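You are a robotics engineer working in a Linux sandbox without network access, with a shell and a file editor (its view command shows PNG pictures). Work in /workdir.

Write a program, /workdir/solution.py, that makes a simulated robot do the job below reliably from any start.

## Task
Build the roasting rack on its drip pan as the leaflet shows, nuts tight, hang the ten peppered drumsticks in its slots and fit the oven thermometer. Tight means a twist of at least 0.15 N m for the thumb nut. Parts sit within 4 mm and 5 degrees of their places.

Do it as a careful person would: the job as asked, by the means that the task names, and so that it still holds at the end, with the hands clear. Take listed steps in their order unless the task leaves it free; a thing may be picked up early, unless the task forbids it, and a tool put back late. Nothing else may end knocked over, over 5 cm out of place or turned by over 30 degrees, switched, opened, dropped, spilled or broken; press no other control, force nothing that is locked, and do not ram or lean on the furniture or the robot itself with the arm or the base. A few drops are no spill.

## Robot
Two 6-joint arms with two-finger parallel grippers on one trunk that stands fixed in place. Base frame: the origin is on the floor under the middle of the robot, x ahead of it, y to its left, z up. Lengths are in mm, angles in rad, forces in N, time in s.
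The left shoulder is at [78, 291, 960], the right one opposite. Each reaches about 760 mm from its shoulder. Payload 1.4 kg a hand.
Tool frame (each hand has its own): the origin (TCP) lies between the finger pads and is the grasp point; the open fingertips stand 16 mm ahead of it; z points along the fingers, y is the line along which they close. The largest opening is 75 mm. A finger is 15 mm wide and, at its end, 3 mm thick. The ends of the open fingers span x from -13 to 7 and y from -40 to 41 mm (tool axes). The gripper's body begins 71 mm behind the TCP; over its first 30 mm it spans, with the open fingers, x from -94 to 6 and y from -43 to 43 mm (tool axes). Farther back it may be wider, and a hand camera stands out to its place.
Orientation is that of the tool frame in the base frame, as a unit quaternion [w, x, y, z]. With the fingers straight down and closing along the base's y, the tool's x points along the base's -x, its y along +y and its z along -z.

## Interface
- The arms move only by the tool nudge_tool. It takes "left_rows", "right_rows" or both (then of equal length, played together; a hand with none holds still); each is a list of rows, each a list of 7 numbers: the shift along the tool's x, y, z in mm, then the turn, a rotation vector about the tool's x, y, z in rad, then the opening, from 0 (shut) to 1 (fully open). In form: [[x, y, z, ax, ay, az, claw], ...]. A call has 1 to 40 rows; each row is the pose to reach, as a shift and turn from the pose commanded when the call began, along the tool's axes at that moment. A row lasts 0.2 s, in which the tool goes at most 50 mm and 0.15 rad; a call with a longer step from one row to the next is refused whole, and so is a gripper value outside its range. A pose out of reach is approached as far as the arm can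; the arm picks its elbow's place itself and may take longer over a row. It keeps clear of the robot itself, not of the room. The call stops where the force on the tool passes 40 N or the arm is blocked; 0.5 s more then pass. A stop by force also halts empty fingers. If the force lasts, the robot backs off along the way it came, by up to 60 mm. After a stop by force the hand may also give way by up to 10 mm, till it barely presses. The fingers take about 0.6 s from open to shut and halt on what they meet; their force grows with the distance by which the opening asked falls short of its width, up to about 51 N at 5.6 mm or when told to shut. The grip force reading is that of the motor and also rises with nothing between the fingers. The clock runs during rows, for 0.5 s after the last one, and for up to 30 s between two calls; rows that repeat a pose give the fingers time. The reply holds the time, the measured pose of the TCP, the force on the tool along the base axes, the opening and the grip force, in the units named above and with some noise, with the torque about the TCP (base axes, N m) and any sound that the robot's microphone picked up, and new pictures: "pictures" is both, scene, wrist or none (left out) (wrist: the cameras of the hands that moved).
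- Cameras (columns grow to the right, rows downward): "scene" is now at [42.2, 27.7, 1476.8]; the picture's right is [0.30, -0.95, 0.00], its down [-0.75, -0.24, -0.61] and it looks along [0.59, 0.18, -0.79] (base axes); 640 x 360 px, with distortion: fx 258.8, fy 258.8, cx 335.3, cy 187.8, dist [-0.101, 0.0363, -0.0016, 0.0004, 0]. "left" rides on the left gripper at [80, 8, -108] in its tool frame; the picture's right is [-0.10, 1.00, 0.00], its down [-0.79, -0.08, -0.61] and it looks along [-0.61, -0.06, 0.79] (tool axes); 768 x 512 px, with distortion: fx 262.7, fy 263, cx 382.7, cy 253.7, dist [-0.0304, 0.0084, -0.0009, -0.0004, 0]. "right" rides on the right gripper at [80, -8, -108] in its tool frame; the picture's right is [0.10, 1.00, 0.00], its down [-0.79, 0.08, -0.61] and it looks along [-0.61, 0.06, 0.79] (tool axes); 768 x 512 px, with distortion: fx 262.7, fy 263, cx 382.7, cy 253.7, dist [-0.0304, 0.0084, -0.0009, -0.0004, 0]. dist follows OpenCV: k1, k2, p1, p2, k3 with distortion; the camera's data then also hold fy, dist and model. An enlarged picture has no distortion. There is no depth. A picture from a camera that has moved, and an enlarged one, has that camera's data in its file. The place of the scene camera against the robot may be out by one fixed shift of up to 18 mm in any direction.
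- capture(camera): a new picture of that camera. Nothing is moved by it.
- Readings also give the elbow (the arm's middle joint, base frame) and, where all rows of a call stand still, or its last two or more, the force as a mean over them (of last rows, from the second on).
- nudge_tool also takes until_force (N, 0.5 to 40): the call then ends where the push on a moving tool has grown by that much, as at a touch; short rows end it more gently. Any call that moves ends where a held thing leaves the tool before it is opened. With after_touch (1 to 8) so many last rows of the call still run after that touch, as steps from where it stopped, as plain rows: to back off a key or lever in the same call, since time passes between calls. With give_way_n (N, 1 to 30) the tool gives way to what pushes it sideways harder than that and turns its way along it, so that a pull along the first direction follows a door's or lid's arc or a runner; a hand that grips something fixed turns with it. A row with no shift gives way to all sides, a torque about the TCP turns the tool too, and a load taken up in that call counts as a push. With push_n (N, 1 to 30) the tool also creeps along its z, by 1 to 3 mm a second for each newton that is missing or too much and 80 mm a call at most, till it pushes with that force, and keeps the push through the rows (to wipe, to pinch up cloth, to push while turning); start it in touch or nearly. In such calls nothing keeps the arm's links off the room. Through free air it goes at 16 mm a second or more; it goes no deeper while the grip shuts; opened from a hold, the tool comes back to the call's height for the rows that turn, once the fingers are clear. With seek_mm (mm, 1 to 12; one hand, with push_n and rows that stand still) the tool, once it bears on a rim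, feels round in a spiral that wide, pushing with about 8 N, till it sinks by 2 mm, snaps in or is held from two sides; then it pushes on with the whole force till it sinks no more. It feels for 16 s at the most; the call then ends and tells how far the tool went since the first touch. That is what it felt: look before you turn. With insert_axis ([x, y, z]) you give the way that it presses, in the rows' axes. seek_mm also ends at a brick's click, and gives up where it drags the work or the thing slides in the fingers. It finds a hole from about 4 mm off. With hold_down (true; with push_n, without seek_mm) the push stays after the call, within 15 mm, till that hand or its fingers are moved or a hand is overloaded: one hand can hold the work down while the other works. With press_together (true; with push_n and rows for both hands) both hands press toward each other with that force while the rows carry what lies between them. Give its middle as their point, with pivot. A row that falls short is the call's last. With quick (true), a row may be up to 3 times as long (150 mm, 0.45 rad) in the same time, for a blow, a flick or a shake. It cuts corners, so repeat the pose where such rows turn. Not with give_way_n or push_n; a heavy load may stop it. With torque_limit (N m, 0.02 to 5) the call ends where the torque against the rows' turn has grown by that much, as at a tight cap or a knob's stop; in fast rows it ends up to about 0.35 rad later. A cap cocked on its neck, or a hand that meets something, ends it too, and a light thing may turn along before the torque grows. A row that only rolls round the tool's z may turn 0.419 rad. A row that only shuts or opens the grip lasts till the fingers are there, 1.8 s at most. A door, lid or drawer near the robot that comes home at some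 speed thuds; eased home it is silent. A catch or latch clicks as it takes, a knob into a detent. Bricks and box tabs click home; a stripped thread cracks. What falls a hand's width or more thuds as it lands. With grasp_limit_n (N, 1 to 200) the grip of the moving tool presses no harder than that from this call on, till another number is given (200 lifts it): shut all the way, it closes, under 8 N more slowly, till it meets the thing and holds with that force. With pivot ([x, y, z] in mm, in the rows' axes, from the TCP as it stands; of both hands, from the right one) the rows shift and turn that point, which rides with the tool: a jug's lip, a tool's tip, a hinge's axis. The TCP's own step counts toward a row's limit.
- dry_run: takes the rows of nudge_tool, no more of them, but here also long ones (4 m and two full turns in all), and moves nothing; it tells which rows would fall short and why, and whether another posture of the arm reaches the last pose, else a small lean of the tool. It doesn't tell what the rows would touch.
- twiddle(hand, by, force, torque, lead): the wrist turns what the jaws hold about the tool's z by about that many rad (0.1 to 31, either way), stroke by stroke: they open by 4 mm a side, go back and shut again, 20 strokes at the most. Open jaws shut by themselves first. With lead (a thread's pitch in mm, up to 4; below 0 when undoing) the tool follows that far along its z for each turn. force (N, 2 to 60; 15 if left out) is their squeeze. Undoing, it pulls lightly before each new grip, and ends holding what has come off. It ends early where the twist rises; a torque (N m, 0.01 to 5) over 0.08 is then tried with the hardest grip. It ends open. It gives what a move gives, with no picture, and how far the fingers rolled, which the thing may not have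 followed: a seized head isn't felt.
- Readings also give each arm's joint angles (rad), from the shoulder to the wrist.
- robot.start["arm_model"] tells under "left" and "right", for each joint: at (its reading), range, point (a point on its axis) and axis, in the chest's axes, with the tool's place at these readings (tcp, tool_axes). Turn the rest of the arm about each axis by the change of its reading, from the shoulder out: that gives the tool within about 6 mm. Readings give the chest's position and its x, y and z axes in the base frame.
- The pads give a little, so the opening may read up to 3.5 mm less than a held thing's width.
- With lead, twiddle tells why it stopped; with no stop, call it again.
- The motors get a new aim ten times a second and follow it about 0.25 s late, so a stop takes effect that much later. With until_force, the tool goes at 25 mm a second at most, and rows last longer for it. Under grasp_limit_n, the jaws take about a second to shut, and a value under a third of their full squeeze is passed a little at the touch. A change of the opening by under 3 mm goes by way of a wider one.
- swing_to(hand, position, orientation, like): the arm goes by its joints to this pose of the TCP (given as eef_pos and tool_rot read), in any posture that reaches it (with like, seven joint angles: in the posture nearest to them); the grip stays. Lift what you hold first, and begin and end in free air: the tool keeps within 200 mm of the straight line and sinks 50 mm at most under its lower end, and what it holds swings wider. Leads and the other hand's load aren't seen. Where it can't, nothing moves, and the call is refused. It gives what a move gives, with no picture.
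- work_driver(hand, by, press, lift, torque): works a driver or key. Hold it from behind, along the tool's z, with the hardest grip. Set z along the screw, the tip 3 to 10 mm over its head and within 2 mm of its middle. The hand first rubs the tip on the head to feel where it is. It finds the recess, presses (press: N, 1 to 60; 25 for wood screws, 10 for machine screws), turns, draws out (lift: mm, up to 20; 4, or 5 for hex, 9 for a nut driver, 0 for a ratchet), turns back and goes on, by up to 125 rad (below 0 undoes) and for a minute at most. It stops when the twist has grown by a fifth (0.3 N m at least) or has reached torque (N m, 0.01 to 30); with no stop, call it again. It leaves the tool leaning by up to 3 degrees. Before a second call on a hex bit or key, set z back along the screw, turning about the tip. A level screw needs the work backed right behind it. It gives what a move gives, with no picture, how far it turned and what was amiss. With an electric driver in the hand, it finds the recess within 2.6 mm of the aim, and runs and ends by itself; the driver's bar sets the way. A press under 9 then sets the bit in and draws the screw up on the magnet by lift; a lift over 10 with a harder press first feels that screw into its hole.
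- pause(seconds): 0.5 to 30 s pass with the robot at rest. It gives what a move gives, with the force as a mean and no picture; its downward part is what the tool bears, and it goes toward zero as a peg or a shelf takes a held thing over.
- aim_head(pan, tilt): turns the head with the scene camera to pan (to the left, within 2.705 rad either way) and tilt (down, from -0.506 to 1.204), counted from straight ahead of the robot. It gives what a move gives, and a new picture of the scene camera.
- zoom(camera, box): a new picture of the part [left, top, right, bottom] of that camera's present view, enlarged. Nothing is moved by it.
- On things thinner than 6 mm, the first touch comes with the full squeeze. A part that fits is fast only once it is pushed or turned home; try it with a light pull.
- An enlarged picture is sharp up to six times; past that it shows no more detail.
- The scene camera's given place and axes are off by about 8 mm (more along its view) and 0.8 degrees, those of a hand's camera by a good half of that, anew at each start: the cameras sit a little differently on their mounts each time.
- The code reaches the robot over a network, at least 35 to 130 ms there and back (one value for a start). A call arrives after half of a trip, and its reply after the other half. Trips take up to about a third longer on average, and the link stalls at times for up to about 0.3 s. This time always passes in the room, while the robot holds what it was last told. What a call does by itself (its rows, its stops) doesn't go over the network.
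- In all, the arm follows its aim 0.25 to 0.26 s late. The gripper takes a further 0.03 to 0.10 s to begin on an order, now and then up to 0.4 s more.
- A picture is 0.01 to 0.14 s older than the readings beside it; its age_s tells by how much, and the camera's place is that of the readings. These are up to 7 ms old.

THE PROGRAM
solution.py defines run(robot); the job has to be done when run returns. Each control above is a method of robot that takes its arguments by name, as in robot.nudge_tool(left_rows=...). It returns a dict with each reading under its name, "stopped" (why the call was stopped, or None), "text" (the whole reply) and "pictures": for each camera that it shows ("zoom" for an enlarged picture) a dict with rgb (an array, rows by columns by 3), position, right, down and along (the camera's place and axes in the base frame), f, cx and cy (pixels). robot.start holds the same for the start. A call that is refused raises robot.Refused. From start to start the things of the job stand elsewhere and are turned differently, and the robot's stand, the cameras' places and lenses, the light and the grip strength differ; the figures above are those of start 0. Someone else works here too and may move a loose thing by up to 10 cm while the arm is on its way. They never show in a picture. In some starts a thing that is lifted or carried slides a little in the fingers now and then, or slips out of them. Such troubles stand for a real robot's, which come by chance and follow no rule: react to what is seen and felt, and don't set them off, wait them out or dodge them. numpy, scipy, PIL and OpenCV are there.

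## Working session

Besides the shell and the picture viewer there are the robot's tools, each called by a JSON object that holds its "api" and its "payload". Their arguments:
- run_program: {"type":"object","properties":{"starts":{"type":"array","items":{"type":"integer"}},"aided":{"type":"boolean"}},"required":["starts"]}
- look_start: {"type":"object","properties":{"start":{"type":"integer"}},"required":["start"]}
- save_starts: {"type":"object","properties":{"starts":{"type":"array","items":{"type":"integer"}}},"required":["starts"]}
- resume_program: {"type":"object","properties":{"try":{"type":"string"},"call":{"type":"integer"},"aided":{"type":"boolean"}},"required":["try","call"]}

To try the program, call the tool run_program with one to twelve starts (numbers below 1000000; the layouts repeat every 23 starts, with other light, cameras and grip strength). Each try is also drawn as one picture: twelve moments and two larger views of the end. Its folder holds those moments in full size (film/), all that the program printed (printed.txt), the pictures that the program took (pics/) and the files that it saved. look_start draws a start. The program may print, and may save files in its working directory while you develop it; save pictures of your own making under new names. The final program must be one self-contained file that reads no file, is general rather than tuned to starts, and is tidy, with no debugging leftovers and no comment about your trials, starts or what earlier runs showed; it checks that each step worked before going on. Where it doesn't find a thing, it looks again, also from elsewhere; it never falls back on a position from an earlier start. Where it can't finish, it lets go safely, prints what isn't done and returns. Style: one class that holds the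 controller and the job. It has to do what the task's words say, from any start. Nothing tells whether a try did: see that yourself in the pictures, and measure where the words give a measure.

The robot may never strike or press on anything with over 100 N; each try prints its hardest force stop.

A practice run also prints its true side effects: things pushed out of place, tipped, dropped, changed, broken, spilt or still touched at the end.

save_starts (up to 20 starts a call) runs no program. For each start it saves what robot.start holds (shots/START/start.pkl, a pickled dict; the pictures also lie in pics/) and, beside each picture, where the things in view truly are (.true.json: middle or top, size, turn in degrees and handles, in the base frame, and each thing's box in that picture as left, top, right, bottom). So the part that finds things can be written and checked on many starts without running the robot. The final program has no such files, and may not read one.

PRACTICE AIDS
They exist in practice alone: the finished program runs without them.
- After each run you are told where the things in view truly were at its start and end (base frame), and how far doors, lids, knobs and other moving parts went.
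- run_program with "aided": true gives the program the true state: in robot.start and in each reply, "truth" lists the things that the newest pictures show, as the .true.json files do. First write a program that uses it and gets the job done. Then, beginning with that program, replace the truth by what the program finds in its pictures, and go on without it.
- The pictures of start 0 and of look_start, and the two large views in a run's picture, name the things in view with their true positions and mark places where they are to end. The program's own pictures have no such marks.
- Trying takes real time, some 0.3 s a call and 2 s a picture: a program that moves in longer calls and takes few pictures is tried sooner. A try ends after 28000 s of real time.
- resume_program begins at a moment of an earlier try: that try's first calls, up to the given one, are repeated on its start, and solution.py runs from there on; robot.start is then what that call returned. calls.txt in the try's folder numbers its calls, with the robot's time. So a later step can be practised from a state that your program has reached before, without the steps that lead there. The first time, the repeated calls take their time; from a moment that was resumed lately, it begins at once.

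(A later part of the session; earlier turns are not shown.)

```bash
cd /workdir/src; cat c_parts.py
```

```text
# The parts. Each has its z axis along its length, pointing up once it is fitted.

def leg_edges(eye, step):
    corners = np.array([[1, 1], [-1, 1], [-1, -1], [1, -1]]) * LEG_HALF
    edges = [line_edges((*corner, 0), (*corner, LEG_LENGTH), int(30 / step) + 2) for corner in corners
             if ((eye[:2] - corner) * corner > 0).any()]
    for z, shows in ((0, eye[2] < 0), (LEG_LENGTH, eye[2] > LEG_LENGTH)):
        end = rectangle_edges((0, 0, z), (LEG_HALF, LEG_HALF), step)
        edges.append(end[faces(eye, end) | shows])
    tip = LEG_LENGTH + STUD_LENGTH
    stud = turned_edges(((LEG_LENGTH + 2, 2.9), (tip, 2.9)), eye, step, ((tip, 2.9),))
    return np.vstack(edges + [stud])


def turned_edges(profile, eye, step, rings):
    """What shows from the eye of a turned shape: the outline of its (height, radius) profile, and these rings."""
    heights, radii = np.array(profile, float).T
    edges = [np.zeros((0, 6))] + [ring_edges((0, 0, z), radius, int(6 * radius / step) + 4) for z, radius in rings]
    for (low, inner), (high, outer) in zip(profile, profile[1:]):
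        cosine = (inner + (eye[2] - low) * (outer - inner) / max(high - low, 1e-3)) / max(np.hypot(*eye[:2]), 1e-3)
        if high - low > 1 and abs(cosine) < 1:
            for angle in np.arctan2(eye[1], eye[0]) + np.array([-1, 1]) * np.arccos(cosine):
                outward = np.array([np.cos(angle), np.sin(angle), 0])
                edges.append(line_edges(inner * outward + low * UP, outer * outward + high * UP, int((high - low) / step) + 1))
    edges = np.vstack(edges)
    sight = eye - edges[:, :3]
    passed = edges[:, None, :3] + (sight / np.linalg.norm(sight, axis=1)[:, None])[:, None] * np.geomspace(1.5, 110, 22)[:, None]
    width = np.interp(passed[..., 2], heights, radii, left=0, right=0)
    hidden = (np.hypot(passed[..., 0], passed[..., 1]) < width - 0.3) & (passed[..., 2] < heights[-1] - 0.1)
    edges = edges[~hidden.any(1)]
    # Edges that fall together in the picture count once.
    across = unit(np.cross(eye, UP + 1e-3))
    cells = edges[:, :3] @ np.c_[across, np.cross(across, unit(eye))] // (0.8 * step)
    return edges[np.unique(cells @ [1, 1000], return_index=True)[1]]


def turned(profile, rings, flatness=1.0):
    """The outline function of a turned shape, which may be flattened along its x axis."""
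    sizes = np.array([flatness, 1, 1])
    return lambda eye, step: turned_edges(profile, eye / sizes, step, rings) * np.tile(sizes, 2)


def plate_edges(eye, step):
    outline = plate_outline(3 * step)
    boss = turned_edges(((0, BOSS_RADIUS), (BOSS_HEIGHT, BOSS_RADIUS)), eye, step, ((BOSS_HEIGHT, BOSS_RADIUS),))
    return np.vstack([outline[~faces(eye, outline)], boss] + [ring_edges((*corner, 0), 4, 10) for corner in CORNERS])


def socket_edges(eye, step):
    return np.vstack([rectangle_edges((0, 0, 0), (half, half), step) for half in (10.5, 6.6)])


def best_guess(random, sight, tips, misses):
    """The change of a part's place that is most likely to let its tips in, after they were stopped at these offsets.

    The place is least sure along the line of sight."""
    if not misses:
        return np.zeros(6)
    along = unit(sight * [1, 1, 0])
    spread = np.array([np.r_[1.0 * along, 0, 0, 0], np.r_[0.65 * np.cross(UP, along), 0, 0, 0], [0, 0, 0, 0, 0, 0.003]])
    changes = random.normal(size=(1500, 3)) * random.choice([1, 1, 2.2], (1500, 1)) @ spread
    offsets = changes[:, None, :2] + changes[:, None, 5:] * np.cross(UP, tips)[:, :2]

    def chances(tried):
        return 0.85 * np.exp(-np.linalg.norm(offsets - tried[:, None], axis=-1).max(-1) ** 4)

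    return changes[np.argmax(chances(offsets[:300]) @ np.prod(1 - chances(np.array(misses)), 0))]


def golden(colour):
    return colour[..., 2] < 0.42 * colour[..., 1]


def grey(colour):
    return (colour[..., 1] > 0.85 * colour[..., 0]) & (colour[..., 2] > 0.85 * colour[..., 1])


def pale(colour):
    bright = colour[..., 1] > 0.6 * np.percentile(colour[..., 1], 99)
    return bright & (colour[..., 1] > 0.75 * colour[..., 0]) & (colour[..., 2] > 0.73 * colour[..., 1])


def red(colour):
    return (colour[..., 1] < 0.75 * colour[..., 0]) & (colour[..., 2] > 0.8 * colour[..., 1])


def holds_on(solids, grips, spins=(0,)):
    """Ways to hold a part, as tool poses in its frame, in runs of leans from 0 to 350 degrees.

    A grip is: which solid, the height on the axis, the width there, how far ahead of the TCP it lies, a cost,
    and the degrees by which the jaws are tilted toward the part's axis, if they are."""
    rows, about, lean = grid(np.arange(len(grips)), np.array(spins) * DEG, np.arange(0, 360, 10) * DEG)
    solid, height, width, depth, cost, tilt = np.array([(*grip, 0)[:6] for grip in grips], float)[rows].T
    tools = frame(height[:, None] * UP, spin(0, tilt * DEG) @ pointing(about, lean)) @ frame(-depth[:, None] * UP)
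    for k, tool in enumerate(tools):
        balls = gripper_balls("left", width[k] + 3)
        others = [box(frame((0, 0, z)), half, radius) for j, (z, half, radius) in enumerate(solids) if j != solid[k]]
        own = [box(frame((0, 0, z)), half, radius) for z, half, radius in solids]
        centres = placed(tool, balls[:, :3])
        gaps = np.where(balls[:, 2] < -60, distances(centres, own) - 4, distances(centres, others)) - balls[:, 3]
        cost[k] += np.inf if gaps.min() < 2 else 0
    return Record(tools=tools, heights=height, widths=width, costs=cost)


def planned(part, hold, tool, end, place, final):
    """A move: a part is taken at a tool pose and brought, at another, to a place. The holds of both hands are counted through."""
    holds = part.kind.holds
    hand, hold = divmod(hold, len(holds.costs))
    return Record(part=part, hand=HANDS[hand], height=holds.heights[hold], width=holds.widths[hold],
                  tool=tool, end=end, place=place, final=final)


def kind_of(name, solids, grips=((0, 0, 0, 0, 0),), spins=(0,), **traits):
    usual = dict(count=1, alike=24, landmark=0, squeeze=200, lift=40, play=0.04, depth=16, hover=16, tolerance=4, on_top=True, plain=0.33)
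    return Record(name=name, solids=solids, holds=holds_on(solids, grips, spins), **{**usual, **traits})


# outline: its edges as seen from a place. solids: swollen boxes (height of the middle, half sizes, swelling).
# tint: a colour that makes up the share 'tinted' within reach of the height 'middle' on its axis; busy: the reach
# within which it shows edges. rests: the tilts, in degrees, at which it can lie, with the height of that middle and
# the headings that look different; wobble: how far off such a tilt it may be. alike: into how many like sectors a
# turn about its axis falls. landmark: one in how many of its edges helps to place a camera while it is loose.
# squeeze and lift: the force and the height with which it is picked up; play: how far it may turn in the fingers.
# depth: how far it slips into its place; mouth: the edges of what it slips into or over; hover: the gap from which
# it is lined up. doubt: the spread of its pose once it is in its place; tolerance: how far off that it may be seen;
# on_top: whether only what shows of it over the plate counts there; plain: the least score with which it shows.
LEG = kind_of("leg", count=4, outline=leg_edges, solids=((75, (6, 6, 75), 0.5), (156, (0, 0, 7), 2)),
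              tint=grey, middle=148, reach=6, tinted=0.2, busy=5, landmark=1,
              rests=((0, 148, range(0, 90, 15)), (90, 6, range(0, 360, 5))), wobble=0.008, alike=4,
              grips=((0, 115, 12, 6, 0), (0, 100, 12, 11, 0.5), (0, 85, 12, 11, 1)), weight=0.15, lift=72,
              depth=SOCKET_TOP - PAN_FLOOR, mouth=socket_edges, hover=38, doubt=(2, 2, 3, 0.008, 0.008, 0.02), tolerance=7,
              on_top=False, plain=0.2)
# The hand's camera has to see a held leg's foot.
LEG.holds.costs += np.clip(np.arccos(unit(inverse(LEG.holds.tools)[:, :3, 3] - CAMERA_PLACE) @ CAMERA_AXIS) / DEG - 34, 0, 6) ** 2 / 4
PLATE = kind_of("plate", outline=plate_edges, solids=((-1.5, (156, 68, 0), 2), (12, (0, 0, 4), 12)),
                tint=grey, middle=0, reach=60, tinted=0.75, busy=8, landmark=1,
                rests=((0, 14, range(0, 180, 3)),), wobble=0.008, alike=2,
                grips=((1, 16, 24, 6, 0),), spins=range(0, 180, 45), weight=0.8, doubt=(0.7, 0.7, 2, 0.012, 0.012, 0.005))
NUT = kind_of("nut", count=4, solids=((7.5, (4, 4, 0), 8),),
              outline=turned(((0, 7.9), (5.6, 7.9), (5.6, 11.9), (14, 11.9), (14.8, 11)), ((0, 3.25), (0, 7.9), (5.7, 11.9), (14.8, 10.95), (14.8, 3.25))),
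              tint=golden, middle=10, reach=10, tinted=0.06, busy=8,
              rests=((0, 10, [0]), (90, 12, range(0, 360, 20)), (180, 5, [0]), (57.5, 12.2, range(0, 360, 15))), wobble=0.04,
              grips=((0, 10, 24, 9, 0), (0, 10, 24, 11.5, 1.2), (0, 10, 24, 14, 3), (0, 7.5, 15, 9, 4, 90), (0, 7.5, 15, 9, 4, -90)),
              weight=0.03, depth=6.7, mouth=turned(((-13, 2.85), (-1, 2.85), (0, 2.2)), ((-13, 4), (0, 2.2))),
              doubt=(0.7, 0.7, 3, 0.003, 0.003, 0.01))
DRUMSTICK = kind_of("drumstick", count=10,
                    outline=turned(((-114, 8), (-108, 16.7), (-98, 21.4), (-86, 23.4), (-74, 22.2), (-62, 18.7), (-48, 14), (-34, 9.5),
                                    (-22, 7.4), (-8, 6.9), (-1, 7), (0, 11), (3.5, 14.2), (11.7, 14.2), (16, 10.5)),
                                   ((-114, 8), (0, 11), (16, 10.5)), 0.855),
                    solids=((8, (4, 4, 0), 9), (-20, (0, 0, 16), 7), (-55, (0, 0, 5), 15), (-86, (0, 0, 5), 22)),
                    tint=pale, middle=-80, reach=12, tinted=0.5, busy=16, landmark=5,
                    rests=((93, 18.5, range(0, 360, 6)),), wobble=0.02,
                    grips=((0, KNUCKLE, 28, 8, 0),), weight=0.1, squeeze=4.5, lift=6, play=0.12,
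                    doubt=(2, 7, 0.4, 0.012, 0.012, 0.25), tolerance=2.8, plain=0.27)
THERMOMETER = kind_of("thermometer", solids=((33, (0, 0, 31), 2.5), (73, (13, 13, 0), 7)),
                      outline=turned(((0, 0.5), (4, 2), (66, 2), (68, 22), (80, 22)), ((68, 22), (80, 22))),
                      tint=grey, middle=73, reach=22, tinted=0.05, busy=14,
                      rests=((72, 23, range(0, 360, 8)), (90, 22, range(0, 360, 8)), (180, 7, [0]), (63, 28, range(0, 360, 8)),
                             (160, 13, range(0, 360, 30))), wobble=0.05,
                      grips=((1, 74, 44, 6, 0), (1, 74, 44, 12, 0.8), (0, 55, 4, 12, 2), (0, 45, 4, 9, 0.5), (0, 25, 4, 9, 1),
                             (0, 8, 4, 11, 3), (0, 8, 4, 11, 6, 20), (0, 8, 4, 11, 6, -20)),
                      weight=0.04, lift=80,
                      depth=STEM_LENGTH, mouth=turned(((-BOSS_HEIGHT, BOSS_RADIUS), (0, BOSS_RADIUS)), ((0, BOSS_RADIUS), (0, 2.6))),
                      hover=14, doubt=(0.8, 0.8, 2.5, 0.02, 0.02, 0.01))
POST = kind_of("post", outline=turned(((0, 12), (70, 12)), ((70, 12), (70, 3.5))), solids=((32, (3, 3, 28), 10),),
               tint=red, middle=68, reach=8, tinted=0.3, busy=8, landmark=3, rests=((0, 68, [0]),), wobble=0.005)

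# The leaflet's steps: each part with its place on the pan.
STEPS = ([(LEG, frame((*corner, PAN_FLOOR))) for corner in CORNERS] + [(PLATE, frame((0, 0, PLATE_TOP)))]
         + [(NUT, frame((*corner, PLATE_TOP))) for corner in CORNERS]
         + [(DRUMSTICK, frame((x, y, PLATE_TOP), spin(2, np.pi / 2))) for y in (SLOT_SEAT, -SLOT_SEAT) for x in SLOTS]
         + [(THERMOMETER, frame((0, 0, PLATE_TOP + BOSS_HEIGHT - STEM_LENGTH)))])


def part_at(kind, pose, fitted=False):
    return Record(kind=kind, pose=pose, fitted=fitted, tight=False, allowance=0)


def resting_spread(kind):
    return np.diag([3.5, 3.5, 2.5 if kind is NUT else 1.0, kind.wobble, kind.wobble, 0.07]) ** 2


def part_edges(kind, pose, eye, step):
    return edges_at(pose, kind.outline(placed(inverse(pose), [eye])[0], step))


def part_boxes(kind, pose):
    return [box(pose @ frame((0, 0, z)), half, radius) for z, half, radius in kind.solids]


def part_balls(kind, pose):
    balls = []
    for z, half, radius in kind.solids:
        slim = max(half[:2]) < 8
        spans = [np.zeros(1) if slim and axis < 2 else np.linspace(-size, size, int(np.ceil(size / (6 if slim else 14))) + 1)
                 for axis, size in enumerate(half)]
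        centres = placed(pose, np.array(grid(*spans)).T + z * UP)
        balls.append(np.c_[centres, np.full(len(centres), radius + slim * 1.2 * half[0])])
    return np.vstack(balls)


def surroundings(kind, pose, margin):
    """Points that enclose a part, with a margin."""
    balls = part_balls(kind, pose)
    return (balls[:, None, :3] + np.vstack([np.eye(3), -np.eye(3)]) * (balls[:, None, 3:] + margin)).reshape(-1, 3)


def knuckle_of(poses):
    return poses[..., :3, 3] + KNUCKLE * poses[..., :3, 2]


def hanging(knuckles, across):
    """The poses of drumsticks that swing down from their knuckles about these axes."""
    forward = unit(np.cross(across, UP))
    axes = np.stack([forward, across, np.cross(forward, across)], -1)
    return frame(knuckles - KNUCKLE * axes[..., 2], axes)


def knuckle_holds(knuckles, headings, leans):
    return frame(knuckles, pointing(headings, leans)) @ frame((0, 0, -8))


def nut_holds(nut, headings, lean):
    """Tool poses round an upright nut, at which the fingertips stay just above its underside."""
    return frame(nut[:3, 3] + (5 + 7 * np.cos(lean) + 8 * np.sin(lean)) * UP, pointing(headings, lean)) @ frame((2, 0, -9))


def middle_of(kind, poses):
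    return poses[..., :3, 3] + kind.middle * poses[..., :3, 2]


def posed(kind, middles, axes):
    return frame(middles - kind.middle * axes[..., 2], axes)


def moved_about_middle(kind, pose, change):
    return posed(kind, middle_of(kind, pose) + change[..., :3], turn(change[..., 3:]) @ pose[..., :3, :3])


def rested(kind, pose):
    """The pose, tilted about its middle to the nearest way of resting."""
    tilt = np.arccos(np.clip(pose[2, 2], -1, 1))
    nearest = min((rest[0] * DEG for rest in kind.rests), key=lambda rest: abs(rest - tilt))
    return moved_about_middle(kind, pose, np.r_[0, 0, 0, (nearest - tilt) * unit(np.cross(UP, pose[:3, 2]))])


def pose_scores(view, field, kind, poses, step=5):
    """How well the part, at each of these poses, explains edges in the view."""
    eyes = ((view.pose[:3, 3] - poses[:, :3, 3])[:, None] @ poses[:, :3, :3])[:, 0]
    sectors = np.round(5 * eyes / np.linalg.norm(eyes, axis=1)[:, None]) @ [1, 16, 256]
    scores = np.zeros(len(poses))
    for sector in np.unique(sectors):
        group = sectors == sector
        scores[group] = edge_scores(view, field, edges_at(poses[group], kind.outline(eyes[group].mean(0), step)))
    return scores


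def fit_part(views, kind, pose, spread, boxes=(), reaches=(5, 3, 2)):
    """Fits a part's pose, of which the spread is given about its middle, to its edges in the views."""
    outlines = {}
    for view in views:
        edges = kind.outline(placed(inverse(pose), [view.pose[:3, 3]])[0], 2.5)
        outlines[id(view)] = edges[in_sight(view.pose[:3, 3], placed(pose, edges[:, :3]), boxes)]
    fit = fit_edges(views, lambda change, view: edges_at(moved_about_middle(kind, pose, change), outlines[id(view)]), spread, reaches)
    fit.pose = moved_about_middle(kind, pose, fit.values)
    return fit


def apart(kind, poses, scores, gap, most):
    """The best poses, no two of which are alike."""
    ends = np.hstack([middle_of(kind, poses), 30 * poses[:, :3, 2]])
    chosen, scores = [], scores.copy()
    while len(chosen) < most and scores.max(initial=-1) > 0:
        chosen.append(np.argmax(scores))
        scores[np.linalg.norm(ends - ends[chosen[-1]], axis=1) < gap] = -1
    return poses[chosen]


def search(view, kind, spots, rests, random, most):
    """Parts that rest in these ways at any of these spots on the ground, as fits, the best first."""
    if not len(spots):
        return []
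    scale = view.focal / np.median(np.linalg.norm(spots - view.pose[:3, 3], axis=1))
    field, shown = edge_field(view.soft, max(1, 0.9 * scale)), view.mask == 0
    tinted = cv2.GaussianBlur((kind.tint(view.soft + 4) & shown).astype(np.float32), (0, 0), kind.reach * scale / 2)
    busy = cv2.GaussianBlur(np.linalg.norm(field, axis=2) * shown, (0, 0), kind.busy * scale)
    likely = ((tinted > kind.tinted) & (busy > 0.03 + 0.5 / kind.busy)).astype(np.uint8)
    poses = []
    for tilt, height, headings in rests:
        pixels = project(view, spots + height * UP)
        middles = spots[(sample(likely, pixels) > 0) & in_view(view, pixels)] + height * UP
        poses += [posed(kind, middles, spin(2, heading * DEG) @ spin(1, tilt * DEG)) for heading in headings]
    poses = np.concatenate(poses)
    if not len(poses):
        return []
    poses = apart(kind, poses, pose_scores(view, edge_field(view.soft, 2 * scale), kind, poses, 9), 14, 6 * most + 24)
    for size in (1, 0.5):
        tried = moved_about_middle(kind, poses[:, None], size * random.normal(size=(len(poses), 40, 6)) * [2, 2, 0, 0, 0, 0.05])
        scores = pose_scores(view, field, kind, tried.reshape(-1, 4, 4)).reshape(-1, 40)
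        poses = tried[np.arange(len(poses)), scores.argmax(1)]
    fits = [fit_part([view], kind, pose, resting_spread(kind), (), (3, 2, 2)) for pose in apart(kind, poses, scores.max(1), 10, 2 * most + 6)]
    for fit in fits:
        fit.score = pose_scores(view, field, kind, fit.pose[None], 2.5)[0]
    return sorted(fits, key=lambda fit: -fit.score)


def search_nuts(view, spots, random, most):
    """Nuts that lie at any of these spots on the ground, as fits. Each patch of brass is tried in every way of resting."""
    scale = view.focal / np.median(np.linalg.norm(spots - view.pose[:3, 3], axis=1))
    brass = cv2.GaussianBlur(np.clip(np.log((view.soft[..., 1] + 3) / (view.soft[..., 2] + 3)), 0.3, 1.3), (0, 0), 0.5 * scale)
    rough, fine = edge_field(np.float32(40 * scale) * brass[..., None], scale), edge_field(view.soft * np.float32(max(1, scale / 3)), max(1, scale / 2))
    pixels = project(view, spots + 9 * UP)
    patches = sample(cv2.GaussianBlur(brass, (0, 0), 5 * scale) - cv2.GaussianBlur(brass, (0, 0), 14 * scale), pixels) * in_view(view, pixels)
    fits = []
    while len(fits) < most and patches.max() > 0.06:
        away = np.linalg.norm(pixels - pixels[patches.argmax()], axis=1) / scale
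        near = spots[np.argsort(away)[:min(200, (away < 11).sum())]]
        poses = np.array([posed(NUT, near + height * UP, spin(2, heading * DEG) @ spin(1, tilt * DEG))
                          for tilt, height, headings in NUT.rests for heading in headings])
        for field, size in ((rough, 0.8), (fine, 0.4), (fine, 0)):
            scores = pose_scores(view, field, NUT, poses.reshape(-1, 4, 4), 2.5).reshape(poses.shape[:2])
            poses = poses[np.arange(len(poses)), scores.argmax(1)]
            poses = moved_about_middle(NUT, poses[:, None], size * random.normal(size=(len(poses), 60, 6)) * [2, 2, 0, 0, 0, 0.12])
        tried = [fit_part([view], NUT, pose, resting_spread(NUT)) for pose in poses[np.argsort(-scores.max(1))[:14], 0]]
        for fit in tried:
            fit.score = pose_scores(view, fine, NUT, fit.pose[None], 2.5)[0]
        fits.append(max(tried, key=lambda fit: fit.score + fit.share))
        fits[-1].patch = patches.max()
        patches[away < 17] = 0
    return sorted(fits, key=lambda fit: -fit.score)


def refit(view, kind, pose, spread, boxes, random):
    """Fits a part that should be near a pose, also if it is some way off."""
    fit = fit_part([view], kind, pose, spread, boxes)
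    for stages in (((2, 3), (0.8, 2), (0.4, 1.2)), ((5, 5), (2, 3), (0.8, 2), (0.4, 1.2))):
        if fit.share < 0.85:
            changes = np.zeros((1, 6))
            for size, blur in stages:
                changes = changes[random.integers(len(changes), size=800)] + size * random.multivariate_normal(np.zeros(6), spread, 800)
                scores = pose_scores(view, edge_field(view.soft, blur * view.scale), kind, moved_about_middle(kind, pose, changes))
                changes = changes[np.argsort(-scores)[:20]]
            second = fit_part([view], kind, moved_about_middle(kind, pose, changes[0]), 2 * spread, boxes, (4, 3, 2))
            fit = second if second.share > fit.share + 0.07 else fit
    return fit


def fit_in_place(view, kind, pose, boxes, random):
    """Fits a part that should be in its place on the rack; the fit also has a score of how plainly it shows."""
    eye, doubt = view.pose[:3, 3], np.array(kind.doubt)

    def shown(at):
        edges = part_edges(kind, at, eye, 2)
        return edges[in_sight(eye, edges[:, :3], boxes) & (edges[:, 2] > PLATE_TOP - 2 if kind.on_top else True)]

    edges, shifts = shown(pose), random.uniform(-3, 3, (1500, 3)) * doubt[:3]
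    if len(edges) < 12:
        return Record(pose=pose, score=0)
    for blur in (1.4, 0.7):
        field = edge_field(view.soft, blur * view.scale)
        scores = edge_scores(view, field, edges_at(frame(shifts), edges[::len(edges) // 150 + 1])) - 0.003 * np.linalg.norm(shifts, axis=1)
        best = shifts[np.argsort(-scores)[:20]]
        shifts = best[random.integers(20, size=400)] + random.normal(size=(400, 3)) * np.minimum(doubt[:3] / 2, 1)
    fit = fit_part([view], kind, shifted(pose, best[0]), np.minimum(doubt, 2), boxes, (3, 2, 2))
    fit.score = edge_scores(view, field, shown(fit.pose)[None])[0]
    if kind is DRUMSTICK:
        # The knuckle is lighter than the plate between the slots.
        spots = placed(fit.pose, ring_edges((0, 0, 14), 7, 24)[:, :3]), np.array(grid(pose[0, 3] + np.array([-27, 27]), pose[1, 3] * np.linspace(0.4, 1.3, 9), [PLATE_TOP])).T
        knuckle, plate = (np.median(sample(view.soft, project(view, each))[:, 1]) for each in spots)
        fit.score *= knuckle > 1.08 * plate
    return fit


def traced_to_foot(view, hold):
    """A held leg's pose, turned between the pads till its foot lies where its near face is first seen to end."""
    edges = part_edges(LEG, hold, view.pose[:3, 3], 0.6)
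    across = (np.abs(edges[:, 4]) > 0.7) & (np.abs(edges[:, 1] - hold[1, 3]) < 4)
    foot = edges[across & (np.abs(placed(inverse(hold), edges[:, :3])[:, 2]) < 0.1), :3]
    if not len(foot):
        return hold
    turns = frame((0, 0, 8), spin(1, np.arange(-0.13, 0.1, 0.002))) @ frame((0, 0, -8))
    colours = sample(view.soft, project(view, placed(turns, foot))).mean(1)
    steps = colours[9:-3] - colours[3:-9]
    sudden = np.flatnonzero(np.linalg.norm(2 * steps - colours[12:] + colours[:-12], axis=1) > 5.5)
    if not len(sudden):
        return hold
    return turns[6 + sudden[0] + np.argmax(np.linalg.norm(steps[sudden[0]:sudden[0] + 14], axis=1))] @ hold


def find_leaflet(view):
    """The pose of the leaflet, a grey card that leans back on the yellow wood behind the mat."""
    x, y, yaw = grid(np.arange(195, 300, 4), np.arange(-120, 121, 4), np.arange(-21, 22, 1.5) * DEG)
    poses = frame(np.c_[x, y, np.full(len(x), TABLE_TOP + 2)], spin(2, yaw) @ spin(1, -60 * DEG))
    field = edge_field(np.log(view.soft + 10) @ np.float32([[150], [0], [-150]]), 1.5)
    return poses[np.argmax(edge_scores(view, field, edges_at(poses, rectangle_edges((148, 0, 0), (148, 210), 30))))]


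def finger_boxes(opening):
    """The fingers, in the tool frame."""
    return [block((back, side * (opening / 2 + 1) - (side < 0) * thick, low), (7, side * (opening / 2 + 1) + (side > 0) * thick, high))
            for side in (-1, 1) for low, high, back, thick in ((0, 15, -12, 3), (-15, 0, -25, 6), (-40, -15, -45, 12))]


RACK = corners_of((-170, -95, PAN_FLOOR), (170, 95, PLATE_TOP + 20))
UNSEEN = ("ground", "pan", "leaflet", "robot", "unexplored")
FIXTURES = UNSEEN + ("holders", "sockets")
```

```bash
cd /workdir/src; cat d_arm.py
```

```text
class Trouble(Exception):
    """A step that did not work."""


class RackBuilder:
    def __init__(self, robot):
        self.robot, self.troubles = robot, (Trouble, robot.Refused)
        self.random = np.random.default_rng(1)
        self.site = self.mat = self.leaflet = self.head_error = np.eye(4)
        self.gains = {camera: np.ones(3) for camera in HANDS + ("scene",)}
        self.obstacles = {}
        self.parts, self.holders, self.vain_spots = [], [], []
        self.arms = {hand: Record(errors=ERROR_PRIOR[0].copy(), covariance=np.diag(ERROR_PRIOR[1] ** 2),
                                  opening=FULL_OPENING, direction=np.zeros(6), trim=np.zeros((2, 6)), seen_at=None,
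                                  in_step=True, aim=np.eye(4), spurned=[], part=None, hold=None, grip_width=None,
                                  source=None, lifted=None) for hand in HANDS}
        self.note(robot.start)
        for hand, arm in self.arms.items():
            arm.command = arm.read
            arm.mount = inverse(arm.read) @ camera_pose(robot.start["pictures"][hand])

    # The arms' readings, and where the arms truly are

    def call(self, control, **arguments):
        return self.note(getattr(self.robot, control)(**arguments))

    def note(self, reply):
        for hand, arm in self.arms.items():
            if hand + "_eef_pos" in reply:
                axes = Rotation.from_quat(np.roll(reply[hand + "_tool_rot"], -1)).as_matrix()
                arm.read = frame(reply[hand + "_eef_pos"], axes)
                arm.width = reply[hand + "_gripper_width"]
                arm.force, arm.torque = np.array(reply[hand + "_ft_force"]), np.array(reply[hand + "_wrist_torque"])
        return reply

    def load(self, hand):
        part = self.arms[hand].part
        return 0.0 if part is None else part.kind.weight

    def held(self, hand, tools=None):
        """The held part's pose, now or at these tool poses."""
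        arm = self.arms[hand]
        tools = self.tool(hand) if tools is None else tools
        return hanging(knuckle_of(tools @ arm.hold), tools[..., :3, 1]) if arm.part.kind is DRUMSTICK else tools @ arm.hold

    def motor_joints(self, hand):
        return joints_for(shifted(self.arms[hand].read, -SHOULDER[hand]))

    def lead(self, hand):
        """How far each joint's command is ahead of the joint."""
        return joints_for(shifted(self.arms[hand].command, -SHOULDER[hand])) - self.motor_joints(hand)

    def joint_errors(self, hand, joints, lead, errors=None):
        errors = self.arms[hand].errors if errors is None else errors
        offset, sag, slack, lag, passing = errors[:30].reshape(5, 6)
        torques = gravity_torques(joints, self.load(hand))
        return offset + passing + sag * torques + slack * np.tanh(torques / 0.1) + lag * np.tanh(lead / 0.003)

    def joints(self, hand, errors=None):
        joints = self.motor_joints(hand)
        return joints + self.joint_errors(hand, joints, self.lead(hand), errors)

    def shoulder(self, hand, errors=None):
        errors = self.arms[hand].errors if errors is None else errors
        return inverse(self.site) @ frame(SHOULDER[hand] + errors[SHOULDER_SHIFT])

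    def tool(self, hand, errors=None):
        return self.shoulder(hand, errors) @ link_frames(self.joints(hand, errors))[-1]

    def camera(self, hand, errors=None):
        errors = self.arms[hand].errors if errors is None else errors
        return self.tool(hand, errors) @ nudged(self.arms[hand].mount, errors[MOUNT])

    def solve(self, hand, poses):
        return joints_for(inverse(self.shoulder(hand)) @ poses)

    def margin(self, hand, joints):
        return np.minimum(joint_margin(joints), joint_margin(joints - self.arms[hand].errors[:6]))

    def reachable(self, hand, way):
        """A way from where the tool is, as far as the arm can follow it."""
        margins = self.margin(hand, self.solve(hand, way))
        return way[np.cumprod(margins >= min(0.02, margins[0])).astype(bool)]

    # Planning

    def boxes(self, skip=()):
        """The things around, without the fixtures of these names and without these parts."""
        boxes = [each for name, group in self.obstacles.items() if name not in skip for each in group]
        for part in self.parts:
            if part.pose is not None and not any(part is other for other in skip):
                boxes += part_boxes(part.kind, part.pose)
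        return boxes

    def clearance(self, hand, joints, boxes, opening, graded=False):
        """For each set of joint angles: the least gap between the boxes and the arm with its load.

        Graded, the load is left out, and a gap counts for less the farther it is from the fingertips."""
        frames, part = self.shoulder(hand) @ np.array(link_frames(joints)), self.arms[hand].part
        groups = [(frames[link], balls) for link, balls in ARM_BALLS + ((6, gripper_balls(hand, opening)),)]
        if part is not None and not graded:
            groups.append((self.held(hand, frames[6]), part_balls(part.kind, np.eye(4))))
        centres = np.concatenate([placed(poses, balls[:, :3]) for poses, balls in groups], -2)
        gaps = distances(centres, boxes) - np.concatenate([balls[:, 3] for _, balls in groups])
        if graded:
            gaps /= 1 + np.minimum(np.linalg.norm(centres - placed(frames[6], [(0, 0, 12)]), axis=-1), 200) / 70
        return gaps.min(-1)

    def strain(self, hand, ways, boxes, opening, least=2.0):
        """How tight each way, a stack of tool poses, is for the arm; infinite where it cannot be taken.

        A way that begins near a pose at which the arm has just met with trouble counts as tighter."""
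        joints = self.solve(hand, ways)
        margin = self.margin(hand, joints).min(-1)
        room = np.where(margin > 0.07, 8.0, -1)
        for k in range(ways.shape[1]):
            left = np.flatnonzero(room > least)
            for some in np.array_split(left, len(left) // 500 + 1) if len(left) else ():
                room[some] = np.minimum(room[some], self.clearance(hand, joints[some, k], boxes, opening, graded=True))
        awkward = 0.25 * np.abs(joints[:, 0, 4:]).sum(1) + 2 * np.exp(-np.maximum(margin, 0) / 0.12)
        for pose in self.arms[hand].spurned:
            awkward += 4 * np.exp(-((((ways[:, 0] - pose) / [0.4, 0.4, 0.4, 150]) ** 2).sum((1, 2))))
        return np.where(room > least, 6 / np.maximum(room, 0.5) + awkward, np.inf)

    def route(self, hand, goal, gap=16):
        """Corner points, as joint angles, of a way to the goal that keeps this gap, or a narrow one if it must."""
        lever = np.array([450, 450, 400, 250, 170, 110])
        ends = np.array([self.joints(hand), goal])
        around = self.boxes(), max(self.arms[hand].opening, self.arms[hand].width)
        tightness = self.clearance(hand, ends, *around) - 1.5

        def free(joints):
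            away = np.linalg.norm((joints[:, None] - ends) * lever, axis=2)
            return self.clearance(hand, joints, *around) > np.minimum(gap, (tightness + gap / 270 * away).min(1))

        def passable(a, b):
            return free(np.linspace(a, b, int(np.linalg.norm((b - a) * lever) / 18) + 3)).all()

        if passable(*ends):
            return ends
        scatter = self.random.normal(size=(400, 6)) * self.random.choice([40, 80, 160], (400, 1)) / lever
        nodes = ends[0] + (ends[1] - ends[0]) * np.clip(self.random.uniform(-0.4, 1.4, (400, 1)), 0, 1) + scatter
        tools = link_frames(np.linspace(*ends, 5))[-1]
        lifts = np.array([(back, up) for back in (0, 50) for up in (25, 50, 90, 130, 170, 220)])
        lifted = shifted(tools[:, None], lifts[:, 1:] * UP - lifts[:, :1] * tools[:, None, :3, 2])
        nodes = np.vstack([joints_for(lifted.reshape(-1, 4, 4)), nodes])
        nodes = nodes[self.margin(hand, nodes) > 0.07]
        nodes = np.vstack([ends, nodes[free(nodes)]])
        lengths = np.linalg.norm((nodes[:, None] - nodes) * lever, axis=2) + 40
        checked = set()
        for _ in range(400):
            previous = dijkstra(lengths, indices=1, return_predecessors=True)[1]
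            way = [0]
            while way[-1] > 1 or len(way) == 1:
                way.append(previous[way[-1]])
            if way[-1] != 1:
                break
            for a, b in zip(way, way[1:]):
                if (a, b) not in checked and not passable(nodes[a], nodes[b]):
                    lengths[a, b] = lengths[b, a] = np.inf
                    break
                checked.add((a, b))
            else:
                return nodes[way]
        if gap > 6:
            return self.route(hand, goal, 6)
        raise Trouble("no free way for the %s arm" % hand)

    # Moving

    def send(self, hand, commands, **options):
        """Plays commanded tool poses, given in the base frame."""
        arm = self.arms[hand]
        limit = np.array([48, 0.145]) * (3 if options.get("quick") else 1)
        poses = [arm.command]
        for pose in commands:
            step = np.linalg.norm(difference(pose, poses[-1]).reshape(2, 3), axis=1)
            poses.extend(between(poses[-1], pose, int((step / limit).max()) + 1))
        poses = np.array(poses[1:])
        while len(poses):
            relative = inverse(arm.command) @ poses[:40]
            turns = turn_of(relative[:, :3, :3])
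            count = np.argmax(np.r_[np.linalg.norm(turns, axis=1) > 2.8, True])
            rows = np.c_[relative[:, :3, 3], turns, np.full(len(turns), arm.opening / FULL_OPENING)][:count]
            reply = self.call("nudge_tool", **{hand + "_rows": rows.tolist()}, **options)
            arm.command, poses = poses[count - 1], poses[count:]
            if reply["stopped"] or "short" in reply["text"]:
                arm.command, arm.in_step = arm.read, False
                raise Trouble("the %s arm was stopped: %s" % (hand, reply["stopped"] or "it cannot get there"))

    def follow(self, hand, path, learn=0.3, opening=None, onward=False, **options):
        """Goes along true joint angles, leading each joint by its friction and its errors, and learns a share of its miss.

        An opening is set first. Onward, a joint is only turned round where the path itself turns it."""
        arm, load = self.arms[hand], self.load(hand)
        if np.isnan(path).any():
            raise Trouble("a way leaves the %s arm's reach" % hand)
        if not arm.in_step:
            self.get_in_step(hand)
        start = last = path[0] if onward else self.joints(hand)
        directions = []
        for joints in path:
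            moving = np.abs(joints - last) > 4e-4
            arm.direction, last = np.where(moving, np.sign(joints - last), arm.direction), np.where(moving, joints, last)
            directions.append(arm.direction)
        directions = np.array(directions)
        motors = path - self.joint_errors(hand, path - arm.errors[:6], directions)
        motors += directions * friction_play(gravity_torques(motors, load)) + load_lead(motors, load)
        motors += np.where(directions > 0, arm.trim[1], arm.trim[0])
        commands = list(shifted(link_frames(motors)[-1], SHOULDER[hand]))
        if opening not in (None, arm.opening):
            arm.opening, commands = opening, [arm.command] + commands
        self.send(hand, commands, **options)
        if learn and arm.in_step:
            miss = np.clip(path[-1] - self.joints(hand), -0.02, 0.02) * (np.abs(path - start).max(0) > 4e-4)
            arm.trim[(arm.direction > 0).astype(int), np.arange(6)] += learn * miss
            arm.trim = np.clip(arm.trim, -0.03, 0.03)

    def get_in_step(self, hand):
        """After a stop the commanded pose is unknown; this sets it anew."""
        arm = self.arms[hand]
        joints, sign = self.motor_joints(hand), MIRROR[hand]
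        like = [sign * joints[0], joints[1], 0, joints[2], joints[3], sign * joints[4] + np.pi / 2, sign * joints[5]]
        pose = arm.read
        try:
            self.call("swing_to", hand=hand, position=pose[:3, 3].tolist(), like=[float(v) for v in like],
                      orientation=np.roll(Rotation.from_matrix(pose[:3, :3]).as_quat(), 1).tolist())
            arm.command, arm.in_step = pose, True
        except self.robot.Refused:
            arm.in_step = False

    def travel(self, hand, goal, pace=1.0):
        """Takes the tool to a pose, or the arm to joint angles, through free air."""
        goal = goal if goal.ndim == 1 else self.solve(hand, goal)
        if self.margin(hand, goal) < 0.01:
            raise Trouble("a pose is out of the %s arm's reach" % hand)
        self.arms[hand].aim = self.shoulder(hand) @ link_frames(goal)[-1]
        corners, path = self.route(hand, goal), []
        for a, b in zip(corners, corners[1:]):
            tools = link_frames(np.linspace(a, b, 9))[-1]
            steps = np.array([np.linalg.norm(difference(*pair).reshape(2, 3), axis=1) for pair in zip(tools, tools[1:])])
            path.extend(a + (b - a) * eased(int(8 * (steps / [44, 0.13]).max() / pace) + 1)[:, None])
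        self.follow(hand, np.array(path + path[-1:]))

    def glide(self, hand, goal):
        """Goes along a straight line if that is free, which keeps the jaws level."""
        joints = self.solve(hand, between(self.tool(hand), goal, 16))
        if self.margin(hand, joints).min() > 0.03 and self.clearance(hand, joints, self.boxes(), self.arms[hand].width).min() > 2:
            self.slide(hand, goal, step=24)
        else:
            self.travel(hand, goal, pace=0.6)

    def slide(self, hand, goal, step=12.0, learn=0.3):
        """Takes the tool along a straight line."""
        start = self.tool(hand)
        length, angle = np.linalg.norm(difference(goal, start).reshape(2, 3), axis=1)
        path = self.solve(hand, between(start, goal, int(max(length, angle * 300) / step) + 1))
        if self.margin(hand, path)[-1] < 0:
            raise Trouble("a line leaves the %s arm's reach" % hand)
        self.follow(hand, np.vstack([path[0] + 0.7 * (self.joints(hand) - path[0]), path]), learn)

    def settle(self, hand, goal, tolerance, tips=((0, 0, 10),), tries=3, height=1.0):
        """Creeps down to a pose, each joint from one side only, until these points of the tool are where the goal has them."""
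        end, above = self.solve(hand, shifted(goal, np.array([[0], [5]]) * UP))
        sides = np.where(np.abs(above - end) < 1e-5, -self.arms[hand].direction, np.sign(above - end))
        path = end + sides * np.maximum(np.abs(above - end), 0.007) * np.r_[1, np.linspace(1, 0, 9)][:, None]
        for _ in range(tries):
            self.follow(hand, path, learn=0.7)
            if np.linalg.norm((placed(goal, tips) - placed(self.tool(hand), tips)) * [1, 1, height], axis=1).max() < tolerance:
                break

    def plumb(self, hand, tool, start, end, step=2.5):
        """Goes straight down or up from one height over a tool pose to another."""
        heights = np.linspace(start, end, int(abs(end - start) / step) + 2)
        self.follow(hand, self.solve(hand, shifted(tool, heights[:, None] * UP)), learn=0, onward=True)

    def set_jaws(self, hand, opening, force=None):
        """Opens the jaws to a width, or shuts them with a force; returns the width that they reach."""
        arm = self.arms[hand]
        arm.opening = float(np.clip(opening, 0, FULL_OPENING))
        self.send(hand, [arm.command], **({} if force is None else {"grasp_limit_n": force}))
        return arm.width

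    def park(self, but=None):
        """Takes the arms out of the way, but for one."""
        for hand in HANDS:
            resting = np.array([-MIRROR[hand] * 1.1, -0.1, 1.55, 1.1, 0, 0])
            if hand != but and np.abs(self.joints(hand) - resting).max() > 0.15:
                self.travel(hand, resting)
```

```bash
cd /workdir/src; cat e_look.py
```

```text
    # Looking

    def landmarks(self, eye):
        """The edges of the kit that show from this place."""
        mat = rectangle_edges((0, 0, MAT_TOP), MAT_HALF, 14, 18)
        mat = edges_at(self.mat, mat[np.abs(mat[:, 1]) > 100])
        mat[faces(eye, mat), 2] = TABLE_TOP + 2
        rim = rectangle_edges((0, 0, PAN_RIM), PAN_HALF, 10, 12)
        sockets = [rectangle_edges((*corner, SOCKET_TOP), (10.5, 10.5), 5) for corner in CORNERS]
        fixed = np.vstack([mat[~over_pan(mat)], rim[~faces(eye, rim)]] + sockets)
        edges = [fixed[in_sight(eye, fixed[:, :3], self.boxes(skip=UNSEEN))]]
        for part in self.parts:
            if part.pose is not None and part.kind.landmark:
                outline = part_edges(part.kind, part.pose, eye, 4)[::part.kind.landmark]
                edges.append(outline[in_sight(eye, outline[:, :3], self.boxes(skip=UNSEEN + (part,)))])
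        return np.vstack(edges)

    def covered(self, camera, view):
        """The view, with what the robot and its load hide of it masked out."""
        for hand, arm in self.arms.items():
            frames = self.shoulder(hand) @ np.array(link_frames(self.joints(hand)))
            groups = ARM_BALLS + ((1, balls_along((0, 0, 0), (0, 0, 264), 45, 7)), (6, gripper_balls(hand, arm.width)))
            if camera == hand:
                groups = ((6, gripper_balls(hand, arm.width)[:-7]),)
                if arm.part is not None:
                    groups += ((6, part_balls(arm.part.kind, inverse(frames[6]) @ self.held(hand))),)
            for link, balls in groups if camera in (hand, "scene") else ():
                cover(view.mask, view, placed(frames[link], balls[:, :3]), balls[:, 3] + 4)
        return view

    def picture(self, hand):
        picture = self.call("capture", camera=hand)["pictures"][hand]
        self.arms[hand].read = camera_pose(picture) @ inverse(self.arms[hand].mount)
        return self.covered(hand, make_view(picture, self.camera(hand), self.gains[hand]))

    def balance(self, camera, views):
        """Takes the colour cast out of a camera's pictures, by the colour of the mat."""
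        border = rectangle_edges((0, 0, MAT_TOP), np.subtract(MAT_HALF, 10), 6, 10)[:, :3]
        border = border[np.abs(border[:, 1]) > 110]
        colours = np.vstack([sample(view.soft, project(view, border))[in_view(view, project(view, border))] for view in views]) + 1
        self.gains[camera] = self.gains[camera] * np.clip(MAT_COLOUR / np.median(colours / colours[:, 1:2], 0), 0.8, 1.25)

    def zoomed(self, camera, view, middle, half):
        size = np.array(view.image.shape[1::-1], float)
        middle = np.clip(middle, half, size - half)
        window = [int(v) for v in np.r_[middle - half, middle + half]]
        picture = self.call("zoom", camera=camera, box=window)["pictures"]["zoom"]
        return self.covered(camera, make_view(picture, view.pose, self.gains[camera]))

    def enlarged(self, camera, view, points, most=5.0):
        """An enlarged picture of these points, from a camera that has not moved since the view."""
        size = np.array(view.image.shape[1::-1], float)
        pixels = project(view, np.asarray(points, float))
        half = size / 2 * np.clip((np.ptp(pixels, axis=0) / size).max(), 1 / most, 0.9)
        return self.zoomed(camera, view, (pixels.min(0) + pixels.max(0)) / 2, half)

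    def panorama(self, points):
        """A sharp picture of these points from the head, joined from enlarged ones."""
        view, times = self.survey(points), 3.6
        size = np.array(view.image.shape[1::-1], float)
        pixels = project(view, np.asarray(points, float))
        low, high = np.maximum(pixels.min(0), 0), np.minimum(pixels.max(0), size)
        counts = np.ceil((high - low) * times / size * 1.05)
        focal, centre = view.focal * times, (view.centre - low) * times
        image = cv2.warpAffine(view.image, np.c_[times * np.eye(2), -low * times], tuple(int(v) for v in (high - low) * times))
        for tile in np.array(grid(*map(np.arange, counts))).T:
            part = self.zoomed("scene", view, low + (high - low) * (tile + 0.5) / counts, size / 2 / times)
            ratio = focal / part.focal
            cv2.warpAffine(part.image, np.c_[ratio * np.eye(2), centre - ratio * part.centre], image.shape[1::-1], image,
                           cv2.INTER_LINEAR, cv2.BORDER_TRANSPARENT)
        picture = {"rgb": image, "f": focal, "cx": centre[0] + 0.5, "cy": centre[1] + 0.5}
        return self.covered("scene", make_view(picture, view.pose, self.gains["scene"]))

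    def learn_errors(self, hand, slopes, fit):
        """Takes over a fit of some quantities that depend on the arm's errors by these slopes."""
        arm = self.arms[hand]
        expected = slopes @ arm.covariance @ slopes.T
        gain = arm.covariance @ slopes.T @ np.linalg.inv(expected)
        arm.errors = arm.errors + gain @ fit.values
        arm.covariance = arm.covariance - gain @ (expected - fit.covariance) @ gain.T

    def rough_matches(self, view, edges, spread):
        """A few changes of a camera's pose that put the edges about where the red of the mat ends."""
        best, edges = np.zeros((1, 6)), edges[::len(edges) // 200 + 1]
        for share, blur in ((1.2, 9), (0.45, 5), (0.2, 3), (0.1, 2)):
            changes = best[self.random.integers(len(best), size=4000)]
            changes = changes + share * self.random.multivariate_normal(np.zeros(6), spread, 4000)
            poses = frame(view.pose[:3, 3] + changes[:, :3], turn(changes[:, 3:]) @ view.pose[:3, :3])
            scores = edge_scores(view, edge_field(redness(view), blur), edges_at(view.pose @ inverse(poses), edges))
            best = changes[np.argsort(-scores)[:40]]
        return best[:12:3]

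    def look(self, hand):
        """A picture from a hand, matched to the kit; the match corrects the model of the arm."""
        arm = self.arms[hand]
        view = self.picture(hand)
        joints = self.motor_joints(hand)
        if arm.seen_at is not None:
            kept = np.ones(len(arm.errors))
            kept[PASSING] = np.exp(-0.05 - 2 * np.abs(joints - arm.seen_at).max())
            arm.errors = arm.errors * kept
            arm.covariance = arm.covariance * np.outer(kept, kept) + np.diag((1 - kept ** 2) * ERROR_PRIOR[1] ** 2)
        arm.seen_at = joints
        pose = view.pose = self.camera(hand)
        slopes = np.array([difference(self.camera(hand, arm.errors + 1e-4 * probe), pose) / 1e-4
                           for probe in np.eye(len(arm.errors))]).T
        spread = slopes @ arm.covariance @ slopes.T
        doubt = np.sqrt(np.trace(spread[3:, 3:]) + np.trace(spread[:3, :3]) / 250 ** 2)
        edges = thinned(view, self.landmarks(pose[:3, 3]))

        def attempt(covariance, start, reaches):
            return fit_edges([view], lambda change, _: edges_at(pose @ inverse(nudged(pose, change)), edges),
                             slopes @ covariance @ slopes.T, reaches, start)

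        fit = attempt(arm.covariance, None, (5, 3, 2))
        if doubt > 1.0 * DEG:
            fits = [attempt(arm.covariance, start, (7, 5, 3, 2, 2)) for start in self.rough_matches(view, edges, spread)]
            fit = max([fit] + fits, key=lambda each: each.hits)
        elif fit.share < 0.72:
            wider = arm.covariance.copy()
            wider[PASSING, PASSING] += np.diag(3 * ERROR_PRIOR[1, PASSING]) ** 2
            second = attempt(wider, None, (12, 8, 5, 3, 2))
            if second.hits > max(45, 1.15 * fit.hits) and second.share > 0.55:
                fit, arm.covariance = second, wider
        view.matched = fit.hits >= 35 and fit.share > 0.5
        doubtful = not view.matched or fit.share < 0.58 or np.linalg.norm(fit.values[:3]) > 8
        if doubtful and "unexplored" not in self.obstacles and self.survey(RACK).pushed:
            return self.look(hand)
        if view.matched:
            self.learn_errors(hand, slopes, fit)
            view.pose = self.camera(hand)
        return view

    def find_site(self):
        """Finds the mat with the pan on it, and the leaflet, with the head camera."""
        self.site, self.mat = frame((440, 30, 0)), np.eye(4)
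        for pan, tilt in ((0, 1.0), (0.25, 0.95), (-0.25, 0.95)):
            picture = self.call("aim_head", pan=pan, tilt=tilt)["pictures"]["scene"]
            view = self.covered("scene", make_view(picture, inverse(self.site) @ camera_pose(picture), self.gains["scene"]))
            mat = level_search(view, redness(view), self.landmarks(view.pose[:3, 3])[::2],
                               ((12, 3 * DEG, (14, 22, 5), 4), (4, DEG, (3, 3, 3), 2.5)))
            edges, level = self.landmarks(placed(inverse(mat), [view.pose[:3, 3]])[0]), mat @ frame((0, 0, MAT_TOP))
            fit = fit_edges([view], lambda change, _: edges_at(nudged(level, change) @ frame((0, 0, -MAT_TOP)), edges),
                            [20, 20, 12, 0.7 * DEG, 0.7 * DEG, 3 * DEG], (8, 5, 3, 2, 2))
            if fit.share > 0.5:
                mat = nudged(mat, fit.values * [1, 1, 0, 0, 0, 1])
                self.site, self.head_error = self.site @ mat, frame((0, 0, MAT_TOP)) @ inverse(nudged(level, fit.values)) @ mat
                view.pose = self.head_error @ inverse(mat) @ view.pose
                self.leaflet = find_leaflet(view)
                self.balance("scene", [view])
                return
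        raise Trouble("the mat with the pan is not in sight")

    def place_room(self):
        """Records the obstacles other than the parts."""
        chest = frame(np.mean([self.shoulder(hand)[:3, 3] for hand in HANDS], 0), self.site[:3, :3].T)
        self.obstacles.update(robot=robot_boxes(chest), pan=pan_boxes(),
                              sockets=[block((*corner - 10.5, TABLE_TOP), (*corner + 10.5, SOCKET_TOP)) for corner in CORNERS],
                              holders=[block((-12, -12, 0), (12, 12, 18), self.mat @ holder) for holder in self.holders],
                              leaflet=[block((-8, -216, -160), (305, 216, 8), self.mat @ self.leaflet)],
                              ground=[block((-240, -620, 600), (600, 620, TABLE_TOP - BRUSH), self.mat),
                                      block((*np.negative(MAT_HALF), 700), (*MAT_HALF, MAT_TOP - BRUSH), self.mat)])

    def face(self, points):
        """Turns the head to some points, and gives its view."""
        way = placed(self.site, [np.mean(points, 0)])[0] - HEAD
        picture = self.call("aim_head", pan=float(np.arctan2(way[1], way[0])),
                            tilt=float(min(1.2, np.arctan2(-way[2], np.hypot(*way[:2])))))["pictures"]["scene"]
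        return self.covered("scene", make_view(picture, self.head_error @ inverse(self.site) @ camera_pose(picture), self.gains["scene"]))

    def survey(self, points):
        """The head's view of some points, matched to the kit; the match also tells whether the pan has been pushed."""
        view = self.face(points)
        pose, views = view.pose, [view, self.enlarged("scene", view, points)]
        landmarks = self.landmarks(pose[:3, 3])
        shown = {id(each): thinned(each, landmarks) for each in views}

        def motion(change):
            return frame((*change[6:8], 0), spin(2, change[8]))

        def shape(change, each):
            edges = shown[id(each)]
            return edges_at(pose @ inverse(nudged(pose, change)), np.where(over_pan(edges)[:, None], edges_at(motion(change), edges), edges))

        head = [3, 3, 3, 0.3 * DEG, 0.3 * DEG, 0.3 * DEG]
        fit = fit_edges(views, shape, head + [2, 2, 0.7 * DEG], (5, 3, 2, 2))
        edges = shown[id(view)][over_pan(shown[id(view)])]
        if len(edges) > 20:
            rough = level_search(view, view.soft, edges, ((8, 3 * DEG, (13, 13, 4), 1.8), (2.5, DEG, (3, 3, 3), 1)))
            second = fit_edges(views, shape, head + [50, 50, 10 * DEG], (5, 3, 2, 2), np.r_[np.zeros(6), difference(rough, np.eye(4))[[0, 1, 5]]])
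            fit = second if second.hits > 1.03 * fit.hits + 6 else fit
        way = np.linalg.norm(fit.values[6:] * [1, 1, 150])
        view.pushed = fit.hits >= 40 and way > 1.8
        if fit.hits >= 40:
            view.pose = inverse(motion(fit.values)) @ nudged(pose, fit.values)
            self.head_error = view.pose @ inverse(pose) @ self.head_error
        if view.pushed:
            self.follow_pan(motion(fit.values))
            if way > 8:
                raise Trouble("the pan has been pushed")
        return view

    def follow_pan(self, motion):
        """Moves the site frame along with the pan; all that is not over the pan stays behind."""
        back = inverse(motion)
        self.site, self.mat, self.head_error = self.site @ motion, back @ self.mat, self.head_error @ motion
        for part in self.parts:
            if part.pose is not None and not over_pan(middle_of(part.kind, part.pose)):
                part.pose = back @ part.pose
        for arm in self.arms.values():
            arm.covariance[SHOULDER_SHIFT, SHOULDER_SHIFT] += np.diag([1.5, 1.5, 0]) ** 2
            if arm.part is not None and not over_pan(arm.source[:3, 3]):
                arm.source, arm.lifted = back @ arm.source, back @ arm.lifted
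        self.place_room()

    def calibrate(self, hand):
        """Shows the kit to a hand's camera from several postures, then finds the fingers in its pictures."""
        arm, inward = self.arms[hand], MIRROR[hand]
        way = -self.shoulder(hand)[:2, 3]
        self.set_jaws(hand, FULL_OPENING)
        for attempt in range(3):
            arm.errors, arm.covariance, views = ERROR_PRIOR[0].copy(), np.diag(ERROR_PRIOR[1] ** 2), []
            for aside, out, height, lean, roll, tilt in np.roll(VIEWPOINTS, attempt, 0):
                heading = np.arctan2(way[1], way[0]) - inward * aside * DEG
                origin = self.shoulder(hand)[:3, 3] * [1, 1, 0] + (out * np.cos(heading), out * np.sin(heading), height)
                pose = frame(origin, pointing(heading, lean * DEG) @ spin(0, inward * tilt * DEG) @ spin(2, -inward * roll * DEG))
                if self.strain(hand, pose[None, None], self.boxes(), FULL_OPENING, least=5)[0] < np.inf:
                    self.travel(hand, pose)
                    views.append(self.look(hand))
            if sum(view.matched for view in views) >= max(4, len(views) - 1) and self.find_fingers(hand, views):
                self.balance(hand, views)
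                return
        raise Trouble("the %s hand's camera could not be matched to the kit" % hand)

    def find_fingers(self, hand, views):
        arm = self.arms[hand]
        mount, edges = nudged(arm.mount, arm.errors[MOUNT]), finger_edges(arm.width)
        views = [Record(**{**vars(view), "pose": mount, "mask": None}) for view in views]
        shifts = np.array(grid(*[np.arange(-9, 9.1, 1.2)] * 3)).T
        start = shifts[np.argmax(sum(edge_scores(view, edge_field(view.soft, 1.5), edges_at(frame(-shifts), edges)) for view in views))]
        fit = fit_edges(views, lambda change, _: edges_at(mount @ inverse(nudged(mount, change)), edges),
                        arm.covariance[MOUNT, MOUNT], (3, 2, 2), np.r_[start, 0, 0, 0])
        if fit.share > 0.5:
            self.learn_errors(hand, np.eye(len(arm.errors))[MOUNT], fit)
        return fit.share > 0.5
```

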